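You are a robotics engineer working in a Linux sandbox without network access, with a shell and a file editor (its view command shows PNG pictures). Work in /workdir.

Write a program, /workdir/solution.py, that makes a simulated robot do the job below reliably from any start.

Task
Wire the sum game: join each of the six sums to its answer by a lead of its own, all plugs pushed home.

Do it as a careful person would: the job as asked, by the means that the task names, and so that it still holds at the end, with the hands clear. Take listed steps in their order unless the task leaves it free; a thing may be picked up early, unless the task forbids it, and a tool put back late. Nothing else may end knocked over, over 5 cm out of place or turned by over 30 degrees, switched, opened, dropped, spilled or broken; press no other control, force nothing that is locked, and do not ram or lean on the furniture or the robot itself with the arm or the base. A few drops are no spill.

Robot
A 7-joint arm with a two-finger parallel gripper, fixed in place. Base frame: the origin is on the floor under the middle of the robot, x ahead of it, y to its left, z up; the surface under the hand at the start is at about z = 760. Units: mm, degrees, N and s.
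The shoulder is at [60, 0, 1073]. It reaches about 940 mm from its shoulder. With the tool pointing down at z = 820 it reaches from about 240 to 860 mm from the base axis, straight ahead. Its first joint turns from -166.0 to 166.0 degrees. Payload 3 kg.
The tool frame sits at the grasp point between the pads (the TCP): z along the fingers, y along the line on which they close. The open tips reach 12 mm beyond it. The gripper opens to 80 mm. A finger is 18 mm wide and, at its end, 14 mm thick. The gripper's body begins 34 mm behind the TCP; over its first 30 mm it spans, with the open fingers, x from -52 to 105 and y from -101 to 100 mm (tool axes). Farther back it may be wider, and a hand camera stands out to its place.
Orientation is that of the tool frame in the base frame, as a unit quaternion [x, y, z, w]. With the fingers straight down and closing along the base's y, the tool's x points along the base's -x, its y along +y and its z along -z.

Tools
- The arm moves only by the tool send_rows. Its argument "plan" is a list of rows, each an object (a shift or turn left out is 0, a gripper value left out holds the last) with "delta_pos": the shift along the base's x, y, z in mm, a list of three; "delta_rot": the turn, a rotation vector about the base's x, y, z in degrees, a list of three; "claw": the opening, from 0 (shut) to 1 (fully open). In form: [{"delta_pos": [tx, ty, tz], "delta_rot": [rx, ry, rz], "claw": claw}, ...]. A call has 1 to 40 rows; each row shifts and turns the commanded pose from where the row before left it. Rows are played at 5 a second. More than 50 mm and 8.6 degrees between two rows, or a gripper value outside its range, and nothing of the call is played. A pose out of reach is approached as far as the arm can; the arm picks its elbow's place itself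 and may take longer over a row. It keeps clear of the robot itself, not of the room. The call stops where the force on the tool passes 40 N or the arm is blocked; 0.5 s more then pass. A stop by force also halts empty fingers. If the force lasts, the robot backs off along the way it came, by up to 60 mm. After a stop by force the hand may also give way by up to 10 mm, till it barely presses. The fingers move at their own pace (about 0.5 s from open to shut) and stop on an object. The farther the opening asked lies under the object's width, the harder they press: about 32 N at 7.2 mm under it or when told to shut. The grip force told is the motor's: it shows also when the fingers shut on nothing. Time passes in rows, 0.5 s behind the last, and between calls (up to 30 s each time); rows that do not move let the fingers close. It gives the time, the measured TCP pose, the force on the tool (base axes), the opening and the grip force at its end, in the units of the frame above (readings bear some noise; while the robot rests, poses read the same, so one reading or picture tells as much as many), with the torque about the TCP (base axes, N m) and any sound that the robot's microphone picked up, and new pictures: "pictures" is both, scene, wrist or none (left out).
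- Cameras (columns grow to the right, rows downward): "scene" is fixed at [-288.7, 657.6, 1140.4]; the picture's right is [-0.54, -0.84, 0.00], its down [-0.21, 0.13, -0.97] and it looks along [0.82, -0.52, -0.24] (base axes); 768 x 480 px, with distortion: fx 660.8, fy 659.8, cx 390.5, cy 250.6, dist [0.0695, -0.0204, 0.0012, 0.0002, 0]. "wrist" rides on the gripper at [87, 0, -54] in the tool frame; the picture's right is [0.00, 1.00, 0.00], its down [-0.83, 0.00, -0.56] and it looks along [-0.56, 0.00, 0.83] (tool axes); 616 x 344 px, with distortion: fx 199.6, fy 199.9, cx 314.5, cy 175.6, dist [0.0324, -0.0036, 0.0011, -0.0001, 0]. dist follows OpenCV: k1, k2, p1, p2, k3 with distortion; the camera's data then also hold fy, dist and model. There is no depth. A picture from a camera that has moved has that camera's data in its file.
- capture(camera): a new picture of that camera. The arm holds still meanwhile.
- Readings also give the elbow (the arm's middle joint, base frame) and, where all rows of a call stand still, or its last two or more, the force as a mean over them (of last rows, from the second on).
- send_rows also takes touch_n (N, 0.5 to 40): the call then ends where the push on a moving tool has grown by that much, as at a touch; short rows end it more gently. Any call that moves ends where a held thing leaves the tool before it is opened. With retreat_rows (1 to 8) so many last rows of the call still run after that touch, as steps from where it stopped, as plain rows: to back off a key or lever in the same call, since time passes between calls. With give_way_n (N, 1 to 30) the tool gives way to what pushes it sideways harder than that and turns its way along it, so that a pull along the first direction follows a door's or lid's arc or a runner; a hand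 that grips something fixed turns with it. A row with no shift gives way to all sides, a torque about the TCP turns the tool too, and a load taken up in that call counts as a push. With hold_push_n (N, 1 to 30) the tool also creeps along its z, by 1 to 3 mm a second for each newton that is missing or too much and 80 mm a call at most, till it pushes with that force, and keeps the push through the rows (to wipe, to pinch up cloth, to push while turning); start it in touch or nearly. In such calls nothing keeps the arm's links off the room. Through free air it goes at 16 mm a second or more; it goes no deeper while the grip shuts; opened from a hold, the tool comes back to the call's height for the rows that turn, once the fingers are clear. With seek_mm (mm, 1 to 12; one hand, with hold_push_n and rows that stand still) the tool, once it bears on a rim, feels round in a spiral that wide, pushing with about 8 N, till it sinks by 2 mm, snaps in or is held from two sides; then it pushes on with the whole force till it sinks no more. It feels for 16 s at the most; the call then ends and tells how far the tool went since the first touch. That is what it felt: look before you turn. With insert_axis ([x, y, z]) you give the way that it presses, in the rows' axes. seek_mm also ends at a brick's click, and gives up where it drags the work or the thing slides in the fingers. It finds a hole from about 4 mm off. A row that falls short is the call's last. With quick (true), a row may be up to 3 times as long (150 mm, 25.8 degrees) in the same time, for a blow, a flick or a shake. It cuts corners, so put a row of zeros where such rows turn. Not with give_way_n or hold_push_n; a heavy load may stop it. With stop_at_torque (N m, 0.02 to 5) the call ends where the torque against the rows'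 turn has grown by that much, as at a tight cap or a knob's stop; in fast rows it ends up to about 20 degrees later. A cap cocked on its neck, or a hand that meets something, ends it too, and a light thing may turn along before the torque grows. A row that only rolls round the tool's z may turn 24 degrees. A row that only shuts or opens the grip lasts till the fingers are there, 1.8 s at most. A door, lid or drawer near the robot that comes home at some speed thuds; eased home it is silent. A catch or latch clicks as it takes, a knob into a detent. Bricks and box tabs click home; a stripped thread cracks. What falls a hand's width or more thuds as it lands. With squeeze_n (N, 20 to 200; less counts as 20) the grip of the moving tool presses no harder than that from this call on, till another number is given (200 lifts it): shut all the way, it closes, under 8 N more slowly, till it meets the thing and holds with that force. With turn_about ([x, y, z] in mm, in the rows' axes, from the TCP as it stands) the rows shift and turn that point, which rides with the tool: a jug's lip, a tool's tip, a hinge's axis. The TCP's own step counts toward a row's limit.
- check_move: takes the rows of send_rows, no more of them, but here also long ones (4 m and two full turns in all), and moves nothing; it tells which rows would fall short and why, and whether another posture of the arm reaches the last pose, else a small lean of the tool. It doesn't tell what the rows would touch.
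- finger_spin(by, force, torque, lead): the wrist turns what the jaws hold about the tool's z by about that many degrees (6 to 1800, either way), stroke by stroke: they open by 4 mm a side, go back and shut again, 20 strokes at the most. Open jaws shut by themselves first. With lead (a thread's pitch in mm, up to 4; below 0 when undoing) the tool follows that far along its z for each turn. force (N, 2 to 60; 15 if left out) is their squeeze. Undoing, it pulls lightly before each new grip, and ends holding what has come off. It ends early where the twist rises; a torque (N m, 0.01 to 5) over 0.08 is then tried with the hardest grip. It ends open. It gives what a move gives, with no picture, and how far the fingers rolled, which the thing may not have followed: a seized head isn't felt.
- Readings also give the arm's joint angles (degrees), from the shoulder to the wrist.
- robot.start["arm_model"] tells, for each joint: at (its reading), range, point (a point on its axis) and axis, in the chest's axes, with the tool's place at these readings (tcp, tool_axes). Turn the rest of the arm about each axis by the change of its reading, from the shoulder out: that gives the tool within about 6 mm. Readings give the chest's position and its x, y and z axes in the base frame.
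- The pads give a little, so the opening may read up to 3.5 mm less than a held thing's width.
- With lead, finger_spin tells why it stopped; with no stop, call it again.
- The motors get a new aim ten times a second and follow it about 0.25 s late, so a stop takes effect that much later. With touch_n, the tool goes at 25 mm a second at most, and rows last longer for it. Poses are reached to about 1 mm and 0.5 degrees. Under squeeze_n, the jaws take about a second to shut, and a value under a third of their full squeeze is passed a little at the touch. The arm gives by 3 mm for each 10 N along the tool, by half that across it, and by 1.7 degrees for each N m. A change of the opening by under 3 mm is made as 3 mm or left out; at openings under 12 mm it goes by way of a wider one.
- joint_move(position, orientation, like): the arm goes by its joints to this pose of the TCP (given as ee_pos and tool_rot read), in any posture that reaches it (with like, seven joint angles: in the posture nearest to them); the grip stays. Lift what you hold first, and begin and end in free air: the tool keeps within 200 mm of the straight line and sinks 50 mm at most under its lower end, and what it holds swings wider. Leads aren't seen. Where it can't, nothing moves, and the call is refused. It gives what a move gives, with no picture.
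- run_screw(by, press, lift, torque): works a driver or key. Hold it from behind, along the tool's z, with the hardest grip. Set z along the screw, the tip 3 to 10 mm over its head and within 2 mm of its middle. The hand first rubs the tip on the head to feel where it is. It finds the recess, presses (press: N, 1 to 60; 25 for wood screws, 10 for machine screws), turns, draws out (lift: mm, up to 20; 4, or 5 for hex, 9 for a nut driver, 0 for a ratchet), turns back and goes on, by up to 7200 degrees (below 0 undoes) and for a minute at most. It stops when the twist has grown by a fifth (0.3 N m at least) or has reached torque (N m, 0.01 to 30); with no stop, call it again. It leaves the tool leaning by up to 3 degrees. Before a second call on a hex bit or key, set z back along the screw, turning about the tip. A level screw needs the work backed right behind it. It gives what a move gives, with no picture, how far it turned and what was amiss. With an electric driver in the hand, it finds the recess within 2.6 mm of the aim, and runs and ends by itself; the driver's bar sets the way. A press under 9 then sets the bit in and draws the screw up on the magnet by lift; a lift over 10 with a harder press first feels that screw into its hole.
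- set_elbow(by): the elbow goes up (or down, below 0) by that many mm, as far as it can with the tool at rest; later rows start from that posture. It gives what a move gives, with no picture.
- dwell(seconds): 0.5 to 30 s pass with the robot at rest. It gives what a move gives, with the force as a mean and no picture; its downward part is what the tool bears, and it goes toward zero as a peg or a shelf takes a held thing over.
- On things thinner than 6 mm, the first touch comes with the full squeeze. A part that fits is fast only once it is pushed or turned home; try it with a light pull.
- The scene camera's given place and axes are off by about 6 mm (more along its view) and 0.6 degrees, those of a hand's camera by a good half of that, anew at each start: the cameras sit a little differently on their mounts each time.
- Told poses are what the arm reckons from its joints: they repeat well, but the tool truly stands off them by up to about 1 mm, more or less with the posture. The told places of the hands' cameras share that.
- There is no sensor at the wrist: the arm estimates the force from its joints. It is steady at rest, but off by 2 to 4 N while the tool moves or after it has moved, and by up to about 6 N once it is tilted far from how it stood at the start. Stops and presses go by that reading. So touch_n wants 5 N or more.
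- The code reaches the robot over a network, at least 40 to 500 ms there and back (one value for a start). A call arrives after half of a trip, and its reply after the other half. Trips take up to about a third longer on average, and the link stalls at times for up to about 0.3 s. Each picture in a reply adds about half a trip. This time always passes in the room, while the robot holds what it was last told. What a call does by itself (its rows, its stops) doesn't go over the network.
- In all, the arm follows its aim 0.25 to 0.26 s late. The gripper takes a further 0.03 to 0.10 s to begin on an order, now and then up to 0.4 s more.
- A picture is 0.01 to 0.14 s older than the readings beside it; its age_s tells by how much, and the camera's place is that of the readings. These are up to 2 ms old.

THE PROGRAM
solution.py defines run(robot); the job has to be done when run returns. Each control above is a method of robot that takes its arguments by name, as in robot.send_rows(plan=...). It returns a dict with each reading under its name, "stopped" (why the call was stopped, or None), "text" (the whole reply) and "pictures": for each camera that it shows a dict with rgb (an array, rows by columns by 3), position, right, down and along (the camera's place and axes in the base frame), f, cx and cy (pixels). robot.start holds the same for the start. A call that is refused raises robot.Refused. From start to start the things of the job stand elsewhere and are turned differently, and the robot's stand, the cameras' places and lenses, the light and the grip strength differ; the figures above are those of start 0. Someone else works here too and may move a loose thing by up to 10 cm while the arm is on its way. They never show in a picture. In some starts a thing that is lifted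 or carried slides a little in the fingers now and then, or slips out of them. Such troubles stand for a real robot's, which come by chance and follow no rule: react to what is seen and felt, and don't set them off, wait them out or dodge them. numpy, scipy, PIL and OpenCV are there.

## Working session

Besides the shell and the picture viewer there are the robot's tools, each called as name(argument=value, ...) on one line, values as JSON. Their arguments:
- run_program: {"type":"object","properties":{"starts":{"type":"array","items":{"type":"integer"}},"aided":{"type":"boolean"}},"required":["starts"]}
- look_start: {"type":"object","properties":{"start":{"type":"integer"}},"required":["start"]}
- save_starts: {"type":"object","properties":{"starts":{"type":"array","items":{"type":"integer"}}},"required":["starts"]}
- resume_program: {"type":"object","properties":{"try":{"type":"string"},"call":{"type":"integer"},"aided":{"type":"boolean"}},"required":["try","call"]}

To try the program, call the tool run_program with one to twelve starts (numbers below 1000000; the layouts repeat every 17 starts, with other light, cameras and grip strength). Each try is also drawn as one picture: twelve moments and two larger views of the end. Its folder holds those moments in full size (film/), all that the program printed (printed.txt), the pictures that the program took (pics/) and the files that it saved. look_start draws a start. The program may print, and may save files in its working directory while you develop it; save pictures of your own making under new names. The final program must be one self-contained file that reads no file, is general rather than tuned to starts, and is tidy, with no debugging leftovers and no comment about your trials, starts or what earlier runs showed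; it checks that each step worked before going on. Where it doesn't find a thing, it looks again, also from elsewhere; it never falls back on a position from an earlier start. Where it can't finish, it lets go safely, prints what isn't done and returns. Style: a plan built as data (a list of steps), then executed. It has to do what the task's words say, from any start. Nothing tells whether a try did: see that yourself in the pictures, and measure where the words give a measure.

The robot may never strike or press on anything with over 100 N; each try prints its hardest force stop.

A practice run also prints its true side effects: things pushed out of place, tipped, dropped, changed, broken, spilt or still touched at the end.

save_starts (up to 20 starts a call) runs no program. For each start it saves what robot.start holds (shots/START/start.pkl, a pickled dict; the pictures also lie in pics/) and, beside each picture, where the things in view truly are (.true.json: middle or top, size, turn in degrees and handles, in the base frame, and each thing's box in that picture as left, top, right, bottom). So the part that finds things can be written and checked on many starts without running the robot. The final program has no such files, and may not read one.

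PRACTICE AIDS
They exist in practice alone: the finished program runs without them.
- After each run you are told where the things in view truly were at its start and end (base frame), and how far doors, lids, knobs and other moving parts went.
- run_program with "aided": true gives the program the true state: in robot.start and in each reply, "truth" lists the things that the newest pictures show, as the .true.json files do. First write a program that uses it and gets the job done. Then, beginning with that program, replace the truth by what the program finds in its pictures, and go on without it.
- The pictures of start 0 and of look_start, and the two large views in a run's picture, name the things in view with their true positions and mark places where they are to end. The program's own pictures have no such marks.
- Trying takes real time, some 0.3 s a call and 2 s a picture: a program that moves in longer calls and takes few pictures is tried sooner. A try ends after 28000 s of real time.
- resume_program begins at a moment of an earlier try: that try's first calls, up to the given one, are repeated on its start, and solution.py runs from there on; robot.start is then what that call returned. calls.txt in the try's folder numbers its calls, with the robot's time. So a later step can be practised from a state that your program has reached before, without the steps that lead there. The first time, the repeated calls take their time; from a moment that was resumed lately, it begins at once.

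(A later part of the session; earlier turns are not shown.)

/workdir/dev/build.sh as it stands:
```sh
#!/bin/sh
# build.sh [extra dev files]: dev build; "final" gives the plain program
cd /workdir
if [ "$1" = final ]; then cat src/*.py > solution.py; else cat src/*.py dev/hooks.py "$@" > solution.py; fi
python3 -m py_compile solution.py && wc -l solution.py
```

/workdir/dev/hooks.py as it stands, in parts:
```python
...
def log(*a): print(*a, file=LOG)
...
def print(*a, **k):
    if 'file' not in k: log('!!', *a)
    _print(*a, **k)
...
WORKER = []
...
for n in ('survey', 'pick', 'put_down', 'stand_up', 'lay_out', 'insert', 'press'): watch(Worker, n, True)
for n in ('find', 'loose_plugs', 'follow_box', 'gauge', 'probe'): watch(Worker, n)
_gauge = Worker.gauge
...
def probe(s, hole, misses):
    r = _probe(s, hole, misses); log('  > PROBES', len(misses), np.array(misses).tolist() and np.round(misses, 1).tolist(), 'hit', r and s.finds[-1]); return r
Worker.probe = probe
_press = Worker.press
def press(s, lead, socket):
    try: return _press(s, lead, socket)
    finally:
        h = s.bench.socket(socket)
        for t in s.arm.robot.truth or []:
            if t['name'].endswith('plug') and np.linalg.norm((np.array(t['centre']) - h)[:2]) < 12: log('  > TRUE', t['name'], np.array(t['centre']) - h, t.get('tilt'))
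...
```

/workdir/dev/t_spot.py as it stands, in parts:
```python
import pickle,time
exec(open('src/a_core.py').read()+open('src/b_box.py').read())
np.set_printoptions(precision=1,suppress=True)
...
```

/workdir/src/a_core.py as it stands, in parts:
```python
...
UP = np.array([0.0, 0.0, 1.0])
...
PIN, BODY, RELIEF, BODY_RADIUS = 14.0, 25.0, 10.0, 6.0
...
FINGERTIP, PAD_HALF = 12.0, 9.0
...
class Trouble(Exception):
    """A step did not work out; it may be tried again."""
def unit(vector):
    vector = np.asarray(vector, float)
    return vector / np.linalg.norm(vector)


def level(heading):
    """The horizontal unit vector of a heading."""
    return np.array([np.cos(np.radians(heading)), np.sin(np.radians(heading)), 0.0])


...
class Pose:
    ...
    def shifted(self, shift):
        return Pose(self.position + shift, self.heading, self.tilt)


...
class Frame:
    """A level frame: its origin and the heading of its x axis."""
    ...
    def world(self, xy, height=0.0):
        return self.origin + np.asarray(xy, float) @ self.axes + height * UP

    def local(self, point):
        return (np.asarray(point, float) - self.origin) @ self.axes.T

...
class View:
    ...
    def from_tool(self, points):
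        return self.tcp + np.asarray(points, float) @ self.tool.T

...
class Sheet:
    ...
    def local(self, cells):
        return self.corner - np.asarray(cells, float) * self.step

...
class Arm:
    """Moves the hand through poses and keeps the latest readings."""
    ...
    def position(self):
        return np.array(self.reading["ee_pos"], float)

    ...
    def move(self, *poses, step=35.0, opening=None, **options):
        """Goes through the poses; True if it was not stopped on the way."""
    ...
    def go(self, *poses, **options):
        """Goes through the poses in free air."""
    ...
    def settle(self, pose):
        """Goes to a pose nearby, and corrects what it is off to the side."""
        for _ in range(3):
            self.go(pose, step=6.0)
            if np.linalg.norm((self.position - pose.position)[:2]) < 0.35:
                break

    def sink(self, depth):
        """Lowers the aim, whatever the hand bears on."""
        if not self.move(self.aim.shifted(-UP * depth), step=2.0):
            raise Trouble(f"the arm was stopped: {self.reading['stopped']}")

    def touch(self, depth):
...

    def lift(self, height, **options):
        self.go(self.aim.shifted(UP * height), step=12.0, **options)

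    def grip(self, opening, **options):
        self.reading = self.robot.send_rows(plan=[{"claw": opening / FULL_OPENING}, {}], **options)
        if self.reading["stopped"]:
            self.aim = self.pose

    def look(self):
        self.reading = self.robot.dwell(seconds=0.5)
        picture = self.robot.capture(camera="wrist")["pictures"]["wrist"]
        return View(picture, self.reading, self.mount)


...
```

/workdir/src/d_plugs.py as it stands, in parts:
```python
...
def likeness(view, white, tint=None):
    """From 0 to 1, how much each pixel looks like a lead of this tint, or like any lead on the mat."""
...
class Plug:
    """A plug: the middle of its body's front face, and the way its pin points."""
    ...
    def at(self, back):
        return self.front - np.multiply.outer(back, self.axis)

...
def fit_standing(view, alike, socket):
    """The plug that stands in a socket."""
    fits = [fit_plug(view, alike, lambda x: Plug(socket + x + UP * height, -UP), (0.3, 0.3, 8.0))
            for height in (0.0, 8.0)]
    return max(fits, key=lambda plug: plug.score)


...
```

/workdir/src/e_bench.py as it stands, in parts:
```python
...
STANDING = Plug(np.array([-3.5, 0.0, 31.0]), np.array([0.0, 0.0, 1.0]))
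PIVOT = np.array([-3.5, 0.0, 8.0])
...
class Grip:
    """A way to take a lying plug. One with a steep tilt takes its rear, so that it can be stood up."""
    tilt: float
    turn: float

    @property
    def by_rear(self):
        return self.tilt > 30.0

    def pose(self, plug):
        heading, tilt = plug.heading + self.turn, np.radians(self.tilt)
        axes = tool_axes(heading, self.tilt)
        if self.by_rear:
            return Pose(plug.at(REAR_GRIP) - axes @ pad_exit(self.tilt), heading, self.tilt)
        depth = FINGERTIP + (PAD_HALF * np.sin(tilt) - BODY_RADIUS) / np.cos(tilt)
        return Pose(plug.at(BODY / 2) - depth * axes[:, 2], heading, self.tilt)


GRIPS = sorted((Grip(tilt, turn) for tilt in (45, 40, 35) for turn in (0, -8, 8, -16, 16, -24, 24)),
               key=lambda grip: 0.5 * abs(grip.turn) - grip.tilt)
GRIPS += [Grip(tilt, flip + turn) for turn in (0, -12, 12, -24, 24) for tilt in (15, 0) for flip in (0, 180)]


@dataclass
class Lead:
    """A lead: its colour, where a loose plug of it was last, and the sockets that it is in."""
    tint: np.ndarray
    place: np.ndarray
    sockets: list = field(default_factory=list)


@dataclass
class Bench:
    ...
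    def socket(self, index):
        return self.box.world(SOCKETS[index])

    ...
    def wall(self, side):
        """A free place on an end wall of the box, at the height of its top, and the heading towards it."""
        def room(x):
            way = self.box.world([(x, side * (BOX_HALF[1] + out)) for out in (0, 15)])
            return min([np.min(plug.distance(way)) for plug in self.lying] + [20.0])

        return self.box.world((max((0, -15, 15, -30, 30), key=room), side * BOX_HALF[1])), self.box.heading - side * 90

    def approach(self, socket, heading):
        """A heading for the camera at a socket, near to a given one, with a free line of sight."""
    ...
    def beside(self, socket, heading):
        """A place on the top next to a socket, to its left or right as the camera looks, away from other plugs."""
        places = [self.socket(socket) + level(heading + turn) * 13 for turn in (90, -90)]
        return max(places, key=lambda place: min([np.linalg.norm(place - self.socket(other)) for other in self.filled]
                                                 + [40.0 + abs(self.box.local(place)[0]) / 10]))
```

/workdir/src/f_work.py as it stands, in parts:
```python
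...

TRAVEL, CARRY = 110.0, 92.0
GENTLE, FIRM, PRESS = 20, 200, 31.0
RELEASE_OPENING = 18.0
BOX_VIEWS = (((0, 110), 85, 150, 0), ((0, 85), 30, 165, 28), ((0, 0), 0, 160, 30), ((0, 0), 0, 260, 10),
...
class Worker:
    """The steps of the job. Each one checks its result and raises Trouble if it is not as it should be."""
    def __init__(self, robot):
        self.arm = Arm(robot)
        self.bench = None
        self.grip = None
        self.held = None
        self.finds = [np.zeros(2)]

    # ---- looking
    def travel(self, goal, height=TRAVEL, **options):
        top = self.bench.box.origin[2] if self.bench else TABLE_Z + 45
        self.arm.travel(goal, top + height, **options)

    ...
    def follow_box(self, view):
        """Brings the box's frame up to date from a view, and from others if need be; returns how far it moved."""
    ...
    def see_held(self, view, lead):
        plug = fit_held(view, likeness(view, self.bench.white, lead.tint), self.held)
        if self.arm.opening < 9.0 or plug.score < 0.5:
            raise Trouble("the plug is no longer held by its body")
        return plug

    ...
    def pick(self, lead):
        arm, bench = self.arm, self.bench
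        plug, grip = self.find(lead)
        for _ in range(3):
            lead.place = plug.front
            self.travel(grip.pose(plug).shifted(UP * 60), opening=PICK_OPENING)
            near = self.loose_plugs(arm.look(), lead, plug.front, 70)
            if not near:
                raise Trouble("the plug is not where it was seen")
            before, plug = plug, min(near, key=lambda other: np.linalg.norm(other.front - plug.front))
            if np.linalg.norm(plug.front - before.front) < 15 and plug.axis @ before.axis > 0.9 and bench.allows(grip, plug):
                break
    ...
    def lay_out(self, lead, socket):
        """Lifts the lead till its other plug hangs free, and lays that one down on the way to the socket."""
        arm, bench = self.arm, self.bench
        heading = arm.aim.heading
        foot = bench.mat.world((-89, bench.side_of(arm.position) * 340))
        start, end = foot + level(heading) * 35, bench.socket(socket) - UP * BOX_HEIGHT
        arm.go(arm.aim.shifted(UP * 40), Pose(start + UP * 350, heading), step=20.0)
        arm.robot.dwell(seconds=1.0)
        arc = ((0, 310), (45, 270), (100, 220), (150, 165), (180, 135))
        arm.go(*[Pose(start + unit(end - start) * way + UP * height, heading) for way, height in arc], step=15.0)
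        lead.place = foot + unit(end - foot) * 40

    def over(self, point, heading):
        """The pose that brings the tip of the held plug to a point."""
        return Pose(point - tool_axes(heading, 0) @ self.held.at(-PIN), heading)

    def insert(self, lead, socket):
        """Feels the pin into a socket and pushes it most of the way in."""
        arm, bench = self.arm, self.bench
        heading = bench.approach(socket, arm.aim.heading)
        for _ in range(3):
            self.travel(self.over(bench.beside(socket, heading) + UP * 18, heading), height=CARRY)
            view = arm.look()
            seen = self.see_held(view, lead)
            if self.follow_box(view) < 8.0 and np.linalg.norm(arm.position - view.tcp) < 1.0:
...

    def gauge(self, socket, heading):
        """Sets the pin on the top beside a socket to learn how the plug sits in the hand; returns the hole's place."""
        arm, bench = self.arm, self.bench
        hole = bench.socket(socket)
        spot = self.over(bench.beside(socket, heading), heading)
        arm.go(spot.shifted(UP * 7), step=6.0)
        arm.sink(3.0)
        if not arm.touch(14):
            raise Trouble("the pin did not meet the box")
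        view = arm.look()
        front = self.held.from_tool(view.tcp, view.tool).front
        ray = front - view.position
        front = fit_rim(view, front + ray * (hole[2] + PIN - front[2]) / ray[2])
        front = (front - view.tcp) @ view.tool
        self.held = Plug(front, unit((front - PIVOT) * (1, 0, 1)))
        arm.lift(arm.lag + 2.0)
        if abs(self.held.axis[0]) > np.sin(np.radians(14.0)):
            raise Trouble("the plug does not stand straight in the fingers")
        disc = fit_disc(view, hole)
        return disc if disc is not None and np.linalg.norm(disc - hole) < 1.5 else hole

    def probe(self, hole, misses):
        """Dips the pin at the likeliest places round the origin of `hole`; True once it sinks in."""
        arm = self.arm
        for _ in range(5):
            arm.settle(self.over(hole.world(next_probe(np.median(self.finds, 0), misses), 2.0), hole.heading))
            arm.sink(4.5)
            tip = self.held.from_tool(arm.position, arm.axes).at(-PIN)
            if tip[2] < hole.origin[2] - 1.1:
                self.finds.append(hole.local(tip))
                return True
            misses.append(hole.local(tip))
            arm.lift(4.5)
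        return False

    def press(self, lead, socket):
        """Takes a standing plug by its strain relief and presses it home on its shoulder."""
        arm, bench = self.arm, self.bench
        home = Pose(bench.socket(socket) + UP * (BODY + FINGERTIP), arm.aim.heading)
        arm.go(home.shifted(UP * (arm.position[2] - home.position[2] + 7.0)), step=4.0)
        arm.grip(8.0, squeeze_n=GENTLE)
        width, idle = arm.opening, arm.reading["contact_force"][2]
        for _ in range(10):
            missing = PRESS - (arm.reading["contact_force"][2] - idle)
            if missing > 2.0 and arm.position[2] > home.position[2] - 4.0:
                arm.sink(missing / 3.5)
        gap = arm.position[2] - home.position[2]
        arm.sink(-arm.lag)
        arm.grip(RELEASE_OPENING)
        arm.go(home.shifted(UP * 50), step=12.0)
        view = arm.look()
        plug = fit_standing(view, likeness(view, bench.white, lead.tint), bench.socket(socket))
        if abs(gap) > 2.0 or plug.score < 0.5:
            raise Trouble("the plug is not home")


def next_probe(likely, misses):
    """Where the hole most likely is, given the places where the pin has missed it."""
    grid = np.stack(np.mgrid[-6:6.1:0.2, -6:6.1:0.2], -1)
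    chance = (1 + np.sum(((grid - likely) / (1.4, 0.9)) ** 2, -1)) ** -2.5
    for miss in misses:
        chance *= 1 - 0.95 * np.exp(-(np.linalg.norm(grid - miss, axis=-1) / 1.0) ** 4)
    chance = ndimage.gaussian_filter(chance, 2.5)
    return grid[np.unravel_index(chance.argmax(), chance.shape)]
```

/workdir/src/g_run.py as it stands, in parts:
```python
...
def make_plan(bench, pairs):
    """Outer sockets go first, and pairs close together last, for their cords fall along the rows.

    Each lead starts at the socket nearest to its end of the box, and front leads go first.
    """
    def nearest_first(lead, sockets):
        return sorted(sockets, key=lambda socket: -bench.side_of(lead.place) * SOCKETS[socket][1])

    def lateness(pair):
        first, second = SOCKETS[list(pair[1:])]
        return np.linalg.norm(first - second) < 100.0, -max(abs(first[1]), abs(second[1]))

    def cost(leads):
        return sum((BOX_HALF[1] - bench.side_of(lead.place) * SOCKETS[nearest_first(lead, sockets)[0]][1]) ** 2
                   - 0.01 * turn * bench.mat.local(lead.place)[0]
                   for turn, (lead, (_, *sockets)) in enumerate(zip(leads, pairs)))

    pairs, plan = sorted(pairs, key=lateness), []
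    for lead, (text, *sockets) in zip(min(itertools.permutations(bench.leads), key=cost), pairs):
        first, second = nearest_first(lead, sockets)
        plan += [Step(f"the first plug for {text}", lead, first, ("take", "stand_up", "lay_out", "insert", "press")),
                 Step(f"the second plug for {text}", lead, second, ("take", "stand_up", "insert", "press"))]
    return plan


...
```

View /workdir/v/a.png

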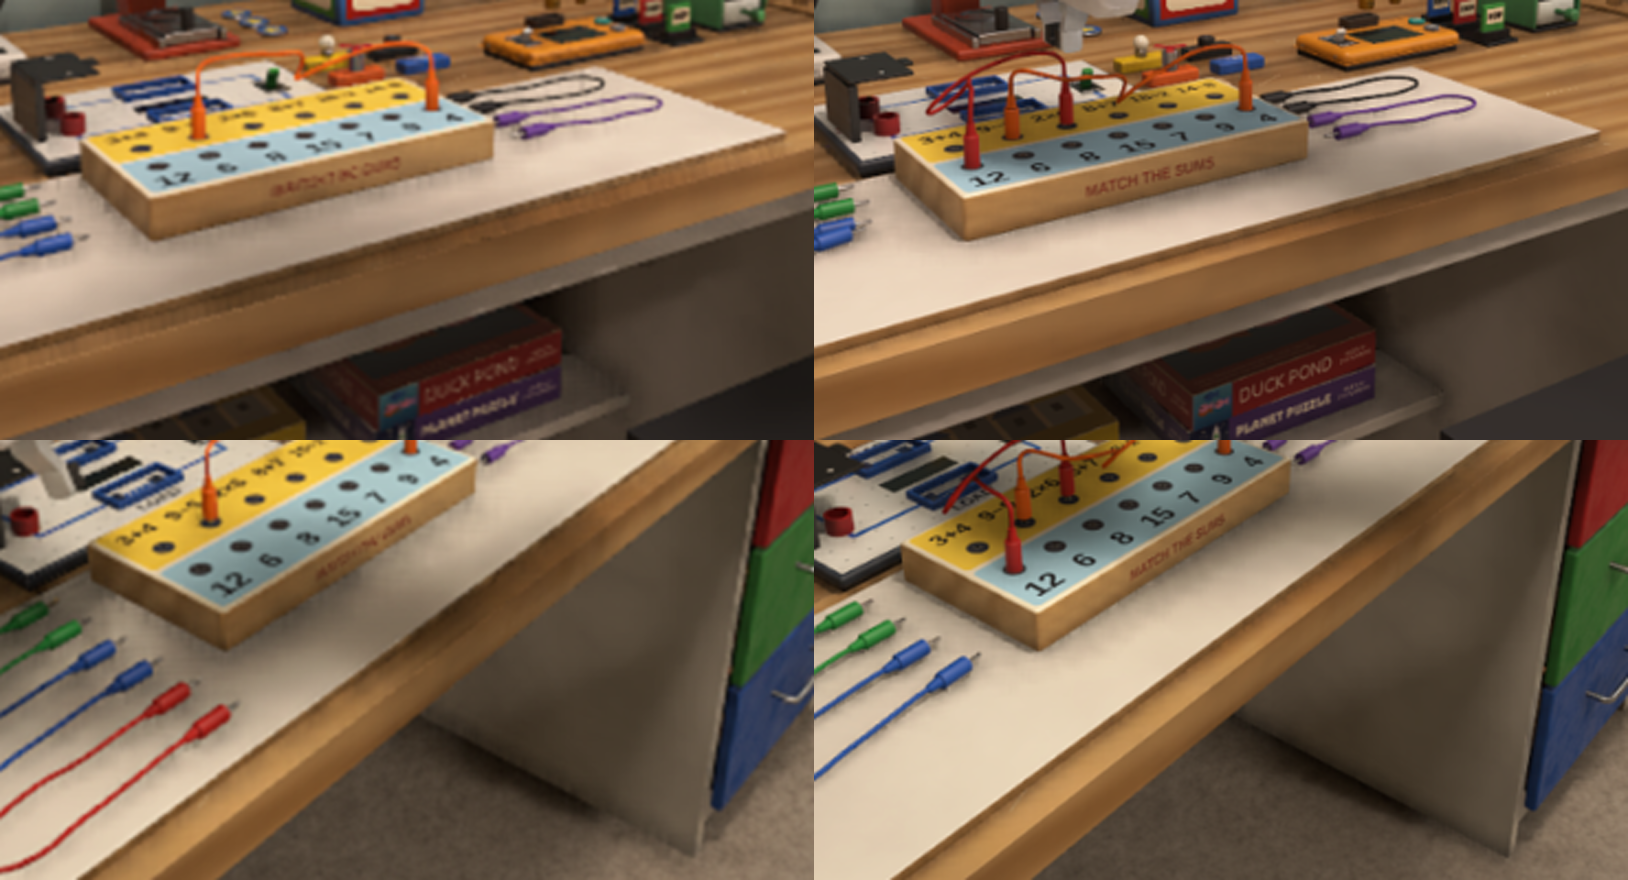

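```bash
cd /workdir && python3 - <<'E'
p='src/a_core.py'; s=open(p).read()
s=s.replace('''    @property
    def lag(self):''','''    @property
    def force(self):
        return np.array(self.reading["contact_force"], float)

    @property
    def lag(self):''')
s=s.replace('''        if not self.move(self.aim.shifted(-UP * depth), step=2.0):
            raise Trouble(f"the arm was stopped: {self.reading['stopped']}")
''','''        self.move(self.aim.shifted(-UP * depth), step=2.0)
''')
s=s.replace('''    def lift(self, height, **options):''','''    def push(self, force, floor, slant=0.2):
        """Pushes straight down till it bears a force or reaches a floor, then eases off; returns the height reached.

        The loaded arm creeps away from its base, which would jam a pin; `slant` and the felt side force undo that.
        """
        start, idle, aside = self.aim, self.force, np.zeros(3)
        inward = -unit(start.position * (1, 1, 0))
        for _ in range(14):
            load = self.force - idle
            if load[2] > force - 2.0 or self.position[2] < floor:
                break
            lag = self.lag + min((force - load[2]) / 2.4, 3.5)
            aside += 0.08 * load * (1, 1, 0)
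            self.move(start.shifted(aside + inward * slant * lag + UP * (self.position[2] - start.position[2] - lag)),
                      step=2.0)
        height = self.position[2]
        self.move(start.shifted(UP * (height - start.position[2])), step=2.5)
        return height

    def lift(self, height, **options):''')
open(p,'w').write(s)

p='src/f_work.py'; s=open(p).read()
i=s.index('    def insert(self, lead, socket):'); j=s.index('    def gauge(')
s=s[:i]+'''    @property
    def tip(self):
        return self.held.from_tool(self.arm.position, self.arm.axes).at(-PIN)

    def insert(self, lead, socket):
        """Feels the pin into a socket and pushes it in as far as it goes with ease."""
        arm, bench = self.arm, self.bench
        heading = bench.approach(socket, arm.aim.heading)
        for _ in range(3):
            self.travel(self.over(bench.beside(socket, heading) + UP * 18, heading))
            view = arm.look()
            seen = self.see_held(view, lead)
            if self.follow_box(view) < 8.0 and np.linalg.norm(arm.position - view.tcp) < 1.0:
                break
        self.held, misses = seen, []
        for _ in range(4):
            hole = Frame(self.gauge(socket, heading), heading)
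            if self.probe(hole, misses) and self.seat(lead, hole):
                break
        else:
            raise Trouble("the pin does not find the hole")
        arm.grip(LOOSE_OPENING)
        self.held = None
        lead.sockets.append(socket)

'''+s[j:]
s=s.replace("np.sin(np.radians(14.0))","np.sin(np.radians(11.0))")
i=s.index('    def probe(self'); j=s.index('def next_probe')
s=s[:i]+'''    def probe(self, hole, misses):
        """Dips the pin at the likeliest places round the origin of `hole`; True once it sinks in."""
        arm = self.arm
        for _ in range(4):
            arm.settle(self.over(hole.world(next_probe(misses), 2.0), hole.heading))
            arm.sink(4.5)
            if self.tip[2] < hole.origin[2] - 1.1:
                return True
            misses.append(hole.local(self.tip))
            arm.lift(4.5)
        return False

    def seat(self, lead, hole):
        """Rights a plug whose tip is in the hole and works it in; True if it is in, else it is lifted out."""
        arm, tip = self.arm, self.tip
        length = np.linalg.norm((self.held.front - PIVOT)[::2])
        self.held = Plug(PIVOT + (0.0, self.held.front[1], length), STANDING.axis)
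        upright = self.over(tip, hole.heading)
        arm.move(upright.shifted(-UP), step=1.5)
        for sway in (2.0, 4.0, 0.0):
            depth = hole.origin[2] - tip[2] + upright.position[2] - arm.push(12.0, upright.position[2] - 10.0)
            if depth > 6.5 or not sway:
                break
            loop = [level(hole.heading) * np.cos(turn) + level(hole.heading + 90) * np.sin(turn) * 0.4
                    for turn in np.arange(12) * np.pi / 4]
            arm.move(*[arm.aim.shifted(sway * way - UP * 3.0) for way in loop + [np.zeros(3)]])
            arm.sink(-arm.lag)
        if depth > 6.0:
            plug = fit_standing(view := arm.look(), likeness(view, self.bench.white, lead.tint), hole.origin)
            if plug.score > 0.45 and abs(plug.front[2] - hole.origin[2] - PIN + depth + 1.5) < 6.0:
                return True
        arm.lift(depth + 3.0)
        return False

    def press(self, lead, socket):
        """Closes the fingers round the strain relief of the plug just seated, and presses it home on its shoulder."""
        arm, bench = self.arm, self.bench
        home = bench.socket(socket)[2] + BODY + FINGERTIP
        above = arm.aim.shifted(UP * (home + 9.0 - arm.aim.position[2]))
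        for slant in (0.2, 0.3, 0.1):
            arm.go(above, step=4.0)
            arm.grip(8.0, squeeze_n=GENTLE)
            gap = arm.push(PRESS, home - 4.0, slant) - home
            arm.grip(LOOSE_OPENING)
            if gap < 1.8:
                break
        arm.go(above.shifted(UP * 40), step=12.0)
        view = arm.look()
        plug = fit_standing(view, likeness(view, bench.white, lead.tint), bench.socket(socket))
        if abs(gap) > 1.8:
            raise Trouble("the plug is not home")


'''+s[j:]
s=s.replace("def next_probe(likely, misses):","def next_probe(misses):").replace("((grid - likely) / (1.4, 0.9))","(grid / (1.4, 0.9))")
s=s.replace("        self.finds = [np.zeros(2)]\n","")
s=s.replace('''TRAVEL, CARRY = 110.0, 92.0
GENTLE, FIRM, PRESS = 20, 200, 31.0
RELEASE_OPENING = 18.0''','''TRAVEL = 110.0
GENTLE, FIRM, PRESS = 20, 200, 32.0
LOOSE_OPENING = 15.0''')
s=s.replace('''        arm, bench = self.arm, self.bench
        heading = arm.aim.heading
        foot =''','''        if lead.sockets:
            return
        arm, bench = self.arm, self.bench
        heading = arm.aim.heading
        foot =''')
s=s.replace("(150, 165), (180, 135))","(150, 170), (180, 146))")
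open(p,'w').write(s)

p='src/e_bench.py'; s=open(p).read()
s=s.replace("max((0, -15, 15, -30, 30), key=room)","max((-40, -25, -55, -10, 5, 20), key=room)")
open(p,'w').write(s)

p='src/g_run.py'; s=open(p).read()
s=s.replace('''("take", "stand_up", "insert", "press"))]''','''("take", "stand_up", "lay_out", "insert", "press"))]''')
open(p,'w').write(s)

p='dev/hooks.py'; s=open(p).read()
s=s.replace("'hit', r and s.finds[-1])","'hit', r and hole.local(s.tip))").replace("'gauge', 'probe'): watch","'seat'): watch")
s=s.replace("_press = Worker.press","""_push = Arm.push
def push(s, force, floor, *a):
    r = _push(s, force, floor, *a); log('  > PUSH', force, round(r - WORKER[0].bench.box.origin[2] - 37, 1)); return r
Arm.push = push
_press = Worker.press""")
s=s.replace("""        h = s.bench.socket(socket)
""","""        h = s.bench.socket(socket); pickle.dump(s.bench.top, open('top.pkl', 'wb'))
""")
open(p,'w').write(s)
E
cat > dev/sum.py <<'E'
# sum.py run... : one line for each step
import sys,re
for run in sys.argv[1:]:
    print('---',run); line=''
    for l in open(f'/workdir/runs/{run}/log.txt'):
        l=l.strip()
        m=re.match(r'== (\w+) .*?(Lead\d)?.*#(\d+)',l)
        if m:
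            n=m[1]
            if n=='pick' and 'ins' in line: print(line); line=''
            if n=='pick': line+=f' pick#{m[3]}'
            elif n=='put_down': line+=' DOWN'
            elif n=='insert': line+=f" ins{re.search(r', (\d+)\]',l)[1]}#{m[3]}"
            elif n not in('stand_up','lay_out','press','survey'): line+=f' {n}#{m[3]}'
        elif l.startswith('> find'):
            m=re.search(r'Plug\(\[ *(\S+) +(\S+) *\] z\S+ h(\S+) .*tilt=(\d+), turn=(-?\d+)',l)
            if m: line+=f'({float(m[1]):.0f},{float(m[2]):.0f},{m[3]} g{m[4]}/{m[5]})'
        elif l.startswith('> gauged'): line+=' a'+re.search(r' a(\S+)',l)[1]
        elif l.startswith('> PROBES'): line+=' m'+l.split()[2]+('x' if 'False' in l else '')
        elif l.startswith('> PUSH'): line+=(' s' if float(l.split()[2])<20 else ' P')+l.split()[3]
        elif l.startswith('> seat False'): line+=' UNSEATED'
        elif l.startswith('> TRUE'):
            m=re.search(r'(\S+) *\] ',l); line+=' T'+m[1]
        elif l.startswith('!!'): line+=' !!'+l.split(': ',1)[-1][:60]
        elif 'Error' in l: line+=' '+l
    print(line)
E
dev/build.sh
```

```text
1406 solution.py
```

run_program(starts=[0,1,2,5,7,13], aided=true)

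```text
start 0: the program ran to its end; ended at 1116 s after 732 calls; force stops 0; side effects: qz black lead a is still touched; picture: runs/016_start0/film.png
truly, at the start (base frame, mm): red lead middle [454.0, 529.0, 772.0]; red plug middle [435.0, 430.0, 775.0], turned 105.0 degrees; red plug middle [473.0, 430.0, 775.0], turned 171.0 degrees; blue lead middle [529.0, 530.0, 772.0]; blue plug middle [511.0, 430.0, 775.0], turned 158.0 degrees; blue plug middle [549.0, 431.0, 775.0], turned 82.0 degrees; green lead middle [606.0, 530.0, 772.0]; green plug middle [587.0, 431.0, 775.0], turned 16.0 degrees; green plug middle [625.0, 431.0, 775.0], turned 168.0 degrees; orange lead middle [457.0, -100.0, 772.0]; orange plug middle [438.0, -1.0, 775.0], turned 146.0 degrees; orange plug middle [475.0, -1.0, 775.0], turned 13.0 degrees; purple lead middle [533.0, -100.0, 772.0]; purple plug middle [514.0, -1.0, 775.0], turned 147.0 degrees; purple plug middle [551.0, 0.0, 775.0], turned 13.0 degrees; black lead middle [609.0, -99.0, 772.0]
truly, at the end (base frame, mm): red lead middle [600.0, 309.0, 840.0]; red plug middle [541.0, 341.0, 816.0], turned -100.0 degrees; red plug middle [585.0, 240.0, 816.0], turned 47.0 degrees; blue lead middle [506.0, 487.0, 774.0]; blue plug middle [465.0, 491.0, 775.0], turned -153.0 degrees; blue plug middle [452.0, 472.0, 775.0], turned 176.0 degrees; green lead middle [585.0, 204.0, 853.0]; green plug middle [541.0, 299.0, 816.0], turned -102.0 degrees; green plug middle [585.0, 93.0, 816.0], turned -56.0 degrees; orange lead middle [575.0, 185.0, 838.0]; orange plug middle [541.0, 90.0, 816.0], turned -87.0 degrees; orange plug middle [585.0, 289.0, 816.0], turned 151.0 degrees; purple lead middle [606.0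, 141.0, 836.0]; purple plug middle [541.0, 131.0, 816.0], turned -97.0 degrees; purple plug middle [585.0, 142.0, 816.0], turned 99.0 degrees; black lead middle [554.0, 102.0, 842.0]
the first plug for 3+4=7: the plug does not stand straight in the fingers
the first plug for 3+4=7: the plug does not stand straight in the fingers
the first plug for 3+4=7: no plug of the lead is seen where it can be taken
the second plug for 3+4=7: no plug of the lead is seen where it can be taken
the second plug for 3+4=7: no plug of the lead is seen where it can be taken
the second plug for 3+4=7: no plug of the lead is seen where it can be taken
the second plug for 18/2=9: the plug is not home
the first plug for 8+7=15: the arm fell short of a pose
l short of a pose

During handling of the above exception, another exception occurred:

Traceback (most recent call last):
  File "solution.py", line 1403, in run
    try: _run(spy)
         ~~~~^^^^^
  File "solution.py", line 1305, in run
    worker.arm.lift(40.0)
    ~~~~~~~~~~~~~~~^^^^^^
  File "solution.py", line 334, in lift
    self.go(self.aim.shifted(UP * height), step=12.0, **options)
    ~~~~~~~^^^^^^^^^^^^^^^^^^^^^^^^^^^^^^^^^^^^^^^^^^^^^^^^^^^^^
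  File "solution.py", line 278, in go
    raise Trouble("the arm fell short of a pose")
<run_path>.Trouble: the arm fell short of a pose

start 1: the program ran to its end; ended at 1229 s after 766 calls; force stops 0; side effects: none; picture: runs/016_start1/film.png
truly, at the start (base frame, mm): red lead middle [551.0, 409.0, 772.0]; red plug middle [533.0, 310.0, 775.0], turned 105.0 degrees; red plug middle [570.0, 310.0, 775.0], turned 171.0 degrees; blue lead middle [627.0, 409.0, 772.0]; blue plug middle [609.0, 310.0, 775.0], turned 158.0 degrees; blue plug middle [647.0, 310.0, 775.0], turned 82.0 degrees; green lead middle [703.0, 409.0, 772.0]; green plug middle [685.0, 310.0, 775.0], turned 15.0 degrees; green plug middle [722.0, 310.0, 775.0], turned 168.0 degrees; orange lead middle [553.0, -221.0, 772.0]; orange plug middle [534.0, -122.0, 775.0], turned 146.0 degrees; orange plug middle [572.0, -121.0, 775.0], turned 13.0 degrees; purple lead middle [629.0, -221.0, 772.0]; purple plug middle [610.0, -121.0, 775.0], turned 146.0 degrees; purple plug middle [648.0, -121.0, 775.0], turned 13.0 degrees; black lead middle [705.0, -220.0, 772.0]
truly, at the end (base frame, mm): red lead middle [697.0, 187.0, 840.0]; red plug middle [637.0, 220.0, 816.0], turned -97.0 degrees; red plug middle [682.0, 119.0, 816.0], turned 47.0 degrees; blue lead middle [555.0, -160.0, 778.0]; blue plug middle [534.0, -213.0, 775.0], turned -86.0 degrees; blue plug middle [533.0, -180.0, 776.0], turned -141.0 degrees; green lead middle [672.0, 89.0, 880.0]; green plug middle [637.0, 178.0, 816.0], turned -97.0 degrees; green plug middle [682.0, -28.0, 816.0], turned -44.0 degrees; orange lead middle [674.0, 63.0, 838.0]; orange plug middle [638.0, -32.0, 816.0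], turned -86.0 degrees; orange plug middle [681.0, 168.0, 816.0], turned 129.0 degrees; purple lead middle [643.0, -106.0, 832.0]; purple plug middle [638.0, 10.0, 816.0], turned -84.0 degrees; purple plug middle [569.0, -228.0, 775.0], turned 136.0 degrees; black lead middle [705.0, -220.0, 772.0]
the first plug for 3+4=7: the plug does not stand straight in the fingers
the first plug for 3+4=7: the plug does not stand straight in the fingers
the first plug for 3+4=7: the plug does not stand straight in the fingers
the second plug for 3+4=7: the pin did not meet the box
the second plug for 3+4=7: the plug is no longer held by its body
the second plug for 3+4=7: the fingers did not close on the plug alone
the second plug for 14-8=6: the plug is not home
the second plug for 18/2=9: something is in the way of the hand
the second plug for 18/2=9: no plug of the lead is seen where it can be taken
the second plug for 18/2=9: no plug of the lead is seen where it can be taken
the first plug for 8+7=15: the plug is not where it was seen
the first plug for 8+7=15: the plug is not where it was seen
the first plug for 8+7=15: the arm fell short of a pose
the second plug for 8+7=15: the arm fell short of a pose
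the second plug for 8+7=15: the arm fell short of a pose
the second plug for 8+7=15: the arm fell short of a pose

start 2: the program ran to its end; ended at 1628 s after 888 calls; force stops 1, the hardest at 40 N; side effects: none; picture: runs/016_start2/film.png
truly, at the start (base frame, mm): red lead middle [50.0, 584.0, 772.0]; red plug middle [108.0, 501.0, 775.0], turned 150.0 degrees; red plug middle [135.0, 528.0, 775.0], turned -144.0 degrees; blue lead middle [104.0, 639.0, 772.0]; blue plug middle [161.0, 556.0, 775.0], turned -157.0 degrees; blue plug middle [188.0, 583.0, 775.0], turned 127.0 degrees; green lead middle [157.0, 693.0, 772.0]; green plug middle [215.0, 610.0, 775.0], turned 61.0 degrees; green plug middle [241.0, 637.0, 775.0], turned -146.0 degrees; orange lead middle [499.0, 143.0, 772.0]; orange plug middle [415.0, 199.0, 775.0], turned -168.0 degrees; orange plug middle [442.0, 226.0, 775.0], turned 58.0 degrees; purple lead middle [553.0, 197.0, 772.0]; purple plug middle [469.0, 253.0, 775.0], turned -168.0 degrees; purple plug middle [495.0, 280.0, 775.0], turned 58.0 degrees; black lead middle [606.0, 251.0, 772.0]
truly, at the end (base frame, mm): red lead middle [311.0, 531.0, 839.0]; red plug middle [245.0, 513.0, 816.0], turned -58.0 degrees; red plug middle [348.0, 473.0, 816.0], turned 95.0 degrees; blue lead middle [320.0, 502.0, 842.0]; blue plug middle [210.0, 536.0, 778.0], turned 133.0 degrees; blue plug middle [365.0, 395.0, 816.0], turned -168.0 degrees; green lead middle [362.0, 436.0, 865.0]; green plug middle [275.0, 484.0, 816.0], turned -61.0 degrees; green plug middle [453.0, 370.0, 816.0], turned 5.0 degrees; orange lead middle [381.0, 428.0, 840.0]; orange plug middle [424.0, 336.0, 816.0], turned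 -34.0 degrees; orange plug middle [314.0, 508.0, 816.0], turned 172.0 degrees; purple lead middle [453.0, 403.0, 841.0]; purple plug middle [395.0, 366.0, 816.0], turned -9.0 degrees; purple plug middle [418.0, 404.0, 816.0], turned -148.0 degrees; black lead middle [458.0, 177.0, 773.0]
truly, parts that move: circuit board contact flap turns from 0 (shut) to 115 (open) degrees: -0 at the start, -0 to -0 on the way, -0 at the end; cell tester test button slides from 0 (shut) to 3 (open) mm: -0 at the start, -0 to -0 on the way, -0 at the end
the first plug for 3+4=7: the plug does not stand straight in the fingers
the first plug for 3+4=7: the plug does not stand straight in the fingers
the first plug for 3+4=7: the plug does not stand straight in the fingers
the second plug for 18/2=9: the pin does not find the hole
the first plug for 8+7=15: the plug does not stand straight in the fingers
the first plug for 8+7=15: the plug is not where it was seen
the first plug for 8+7=15: the arm fell short of a pose
the second plug for 8+7=15: the arm fell short of a pose
the second plug for 8+7=15: the arm fell short of a pose
the second plug for 8+7=15: the arm fell short of a pose

start 5: the program ran to its end; ended at 1859 s after 1120 calls; force stops 2, the hardest at 62 N; side effects: none; picture: runs/016_start5/film.png
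truly, at the start (base frame, mm): red lead middle [508.0, 565.0, 772.0]; red plug middle [489.0, 466.0, 775.0], turned 76.0 degrees; red plug middle [527.0, 466.0, 775.0], turned 172.0 degrees; blue lead middle [584.0, 565.0, 772.0]; blue plug middle [565.0, 466.0, 775.0], turned 155.0 degrees; blue plug middle [603.0, 466.0, 775.0], turned 107.0 degrees; green lead middle [660.0, 565.0, 772.0]; green plug middle [641.0, 466.0, 775.0], turned 12.0 degrees; green plug middle [679.0, 466.0, 775.0], turned 170.0 degrees; orange lead middle [508.0, -65.0, 772.0]; orange plug middle [489.0, 34.0, 775.0], turned 155.0 degrees; orange plug middle [527.0, 34.0, 775.0], turned 11.0 degrees; purple lead middle [584.0, -65.0, 772.0]; purple plug middle [565.0, 34.0, 775.0], turned 156.0 degrees; purple plug middle [603.0, 34.0, 775.0], turned 11.0 degrees; black lead middle [660.0, -65.0, 772.0]
truly, at the end (base frame, mm): red lead middle [650.0, 342.0, 838.0]; red plug middle [594.0, 376.0, 816.0], turned -102.0 degrees; red plug middle [637.0, 275.0, 816.0], turned 45.0 degrees; blue lead middle [604.0, 310.0, 831.0]; blue plug middle [551.0, 428.0, 781.0], turned 67.0 degrees; blue plug middle [593.0, 208.0, 816.0], turned -171.0 degrees; green lead middle [587.0, 218.0, 829.0]; green plug middle [601.0, 322.0, 815.0], turned 63.0 degrees; green plug middle [636.0, 128.0, 816.0], turned -37.0 degrees; orange lead middle [624.0, 220.0, 835.0]; orange plug middle [592.0, 124.0, 816.0], turned -78.0 degrees; orange plug middle [637.0, 323.0, 816.0], turned 148.0 degrees; purple lead middle [660.0, 163.0, 836.0]; purple plug middle [593.0, 166.0, 816.0], turned -71.0 degrees; purple plug middle [637.0, 177.0, 816.0], turned 97.0 degrees; black lead middle [627.0, 185.0,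 859.0]
the first plug for 3+4=7: the plug does not stand straight in the fingers
the first plug for 3+4=7: the plug does not stand straight in the fingers
the first plug for 3+4=7: the plug does not stand straight in the fingers
the first plug for 14-8=6: the plug is not home
the second plug for 14-8=6: the plug is not home
the first plug for 8+7=15: the pin does not find the hole

start 7: the program ran to its end; ended at 1312 s after 899 calls; force stops 0; side effects: none; picture: runs/016_start7/film.png
truly, at the start (base frame, mm): red lead middle [-5.0, 652.0, 772.0]; red plug middle [52.0, 569.0, 775.0], turned 121.0 degrees; red plug middle [79.0, 596.0, 775.0], turned -143.0 degrees; blue lead middle [49.0, 706.0, 772.0]; blue plug middle [106.0, 623.0, 775.0], turned -160.0 degrees; blue plug middle [133.0, 650.0, 775.0], turned 152.0 degrees; green lead middle [102.0, 760.0, 772.0]; green plug middle [159.0, 676.0, 775.0], turned 57.0 degrees; green plug middle [186.0, 703.0, 775.0], turned -145.0 degrees; orange lead middle [440.0, 207.0, 772.0]; orange plug middle [357.0, 264.0, 775.0], turned -160.0 degrees; orange plug middle [384.0, 291.0, 775.0], turned 56.0 degrees; purple lead middle [494.0, 261.0, 772.0]; purple plug middle [411.0, 318.0, 775.0], turned -159.0 degrees; purple plug middle [437.0, 345.0, 775.0], turned 56.0 degrees; black lead middle [548.0, 315.0, 772.0]
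truly, at the end (base frame, mm): red lead middle [254.0, 598.0, 840.0]; red plug middle [189.0, 579.0, 816.0], turned -51.0 degrees; red plug middle [292.0, 539.0, 816.0], turned 96.0 degrees; blue lead middle [72.0, 631.0, 786.0]; blue plug middle [25.0, 631.0, 775.0], turned 169.0 degrees; blue plug middle [18.0, 654.0, 775.0], turned -21.0 degrees; green lead middle [328.0, 513.0, 842.0]; green plug middle [219.0, 550.0, 816.0], turned -39.0 degrees; green plug middle [396.0, 435.0, 816.0], turned 97.0 degrees; orange lead middle [325.0, 494.0, 838.0]; orange plug middle [368.0, 402.0, 816.0], turned -26.0 degrees; orange plug middle [258.0, 573.0, 816.0], turned -164.0 degrees; purple lead middle [377.0, 487.0, 841.0]; purple plug middle [338.0, 431.0, 816.0], turned -37.0 degrees; purple plug middle [362.0, 470.0, 816.0], turned 143.0 degrees; black lead middle [381.0, 252.0, 775.0]
the first plug for 3+4=7: the plug does not stand straight in the fingers
the first plug for 3+4=7: the plug does not stand straight in the fingers
the first plug for 3+4=7: no plug of the lead is seen where it can be taken
the second plug for 3+4=7: no plug of the lead is seen where it can be taken
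the second plug for 3+4=7: no plug of the lead is seen where it can be taken
the second plug for 3+4=7: no plug of the lead is seen where it can be taken
the second plug for 14-8=6: something is in the way of the hand
the second plug for 14-8=6: the pin does not find the hole
the second plug for 14-8=6: the plug is not home
the first plug for 8+7=15: the plug does not stand straight in the fingers
the first plug for 8+7=15: the arm fell short of a pose
the first plug for 8+7=15: the arm fell short of a pose
the second plug for 8+7=15: the arm fell short of a pose
the second plug for 8+7=15: the arm fell short of a pose
the second plug for 8+7=15: the arm fell short of a pose

start 13: the program ran to its end; ended at 1058 s after 782 calls; force stops 0; side effects: none; picture: runs/016_start13/film.png
truly, at the start (base frame, mm): red lead middle [101.0, 688.0, 772.0]; red plug middle [158.0, 604.0, 775.0], turned 121.0 degrees; red plug middle [185.0, 631.0, 775.0], turned -143.0 degrees; blue lead middle [155.0, 741.0, 772.0]; blue plug middle [212.0, 658.0, 775.0], turned -160.0 degrees; blue plug middle [239.0, 685.0, 775.0], turned 152.0 degrees; green lead middle [209.0, 795.0, 772.0]; green plug middle [266.0, 712.0, 775.0], turned 57.0 degrees; green plug middle [292.0, 739.0, 775.0], turned -145.0 degrees; orange lead middle [546.0, 243.0, 772.0]; orange plug middle [463.0, 299.0, 775.0], turned -160.0 degrees; orange plug middle [490.0, 326.0, 775.0], turned 56.0 degrees; purple lead middle [600.0, 296.0, 772.0]; purple plug middle [517.0, 353.0, 775.0], turned -159.0 degrees; purple plug middle [543.0, 380.0, 775.0], turned 56.0 degrees; black lead middle [654.0, 350.0, 772.0]
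truly, at the end (base frame, mm): red lead middle [355.0, 633.0, 835.0]; red plug middle [295.0, 615.0, 816.0], turned -43.0 degrees; red plug middle [398.0, 574.0, 816.0], turned 76.0 degrees; blue lead middle [334.0, 574.0, 848.0]; blue plug middle [329.0, 643.0, 816.0], turned -73.0 degrees; blue plug middle [414.0, 496.0, 816.0], turned 96.0 degrees; green lead middle [408.0, 535.0, 868.0]; green plug middle [325.0, 585.0, 816.0], turned -53.0 degrees; green plug middle [502.0, 470.0, 816.0], turned 18.0 degrees; orange lead middle [431.0, 530.0, 840.0]; orange plug middle [473.0, 437.0, 816.0], turned -42.0 degrees; orange plug middle [363.0, 609.0, 816.0], turned -167.0 degrees; purple lead middle [500.0, 505.0, 838.0]; purple plug middle [444.0, 466.0, 816.0], turned -17.0 degrees; purple plug middle [467.0, 505.0, 816.0], turned 143.0 degrees; black lead middle [483.0, 290.0, 775.0]
the first plug for 3+4=7: the plug is not home
the first plug for 14-8=6: the plug is not home
the first plug for 8+7=15: the plug does not stand straight in the fingers
the first plug for 8+7=15: the plug does not lie still
the first plug for 8+7=15: the arm fell short of a pose
the second plug for 8+7=15: the arm fell short of a pose
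the second plug for 8+7=15: the arm fell short of a pose
the second plug for 8+7=15: the arm fell short of a pose
```

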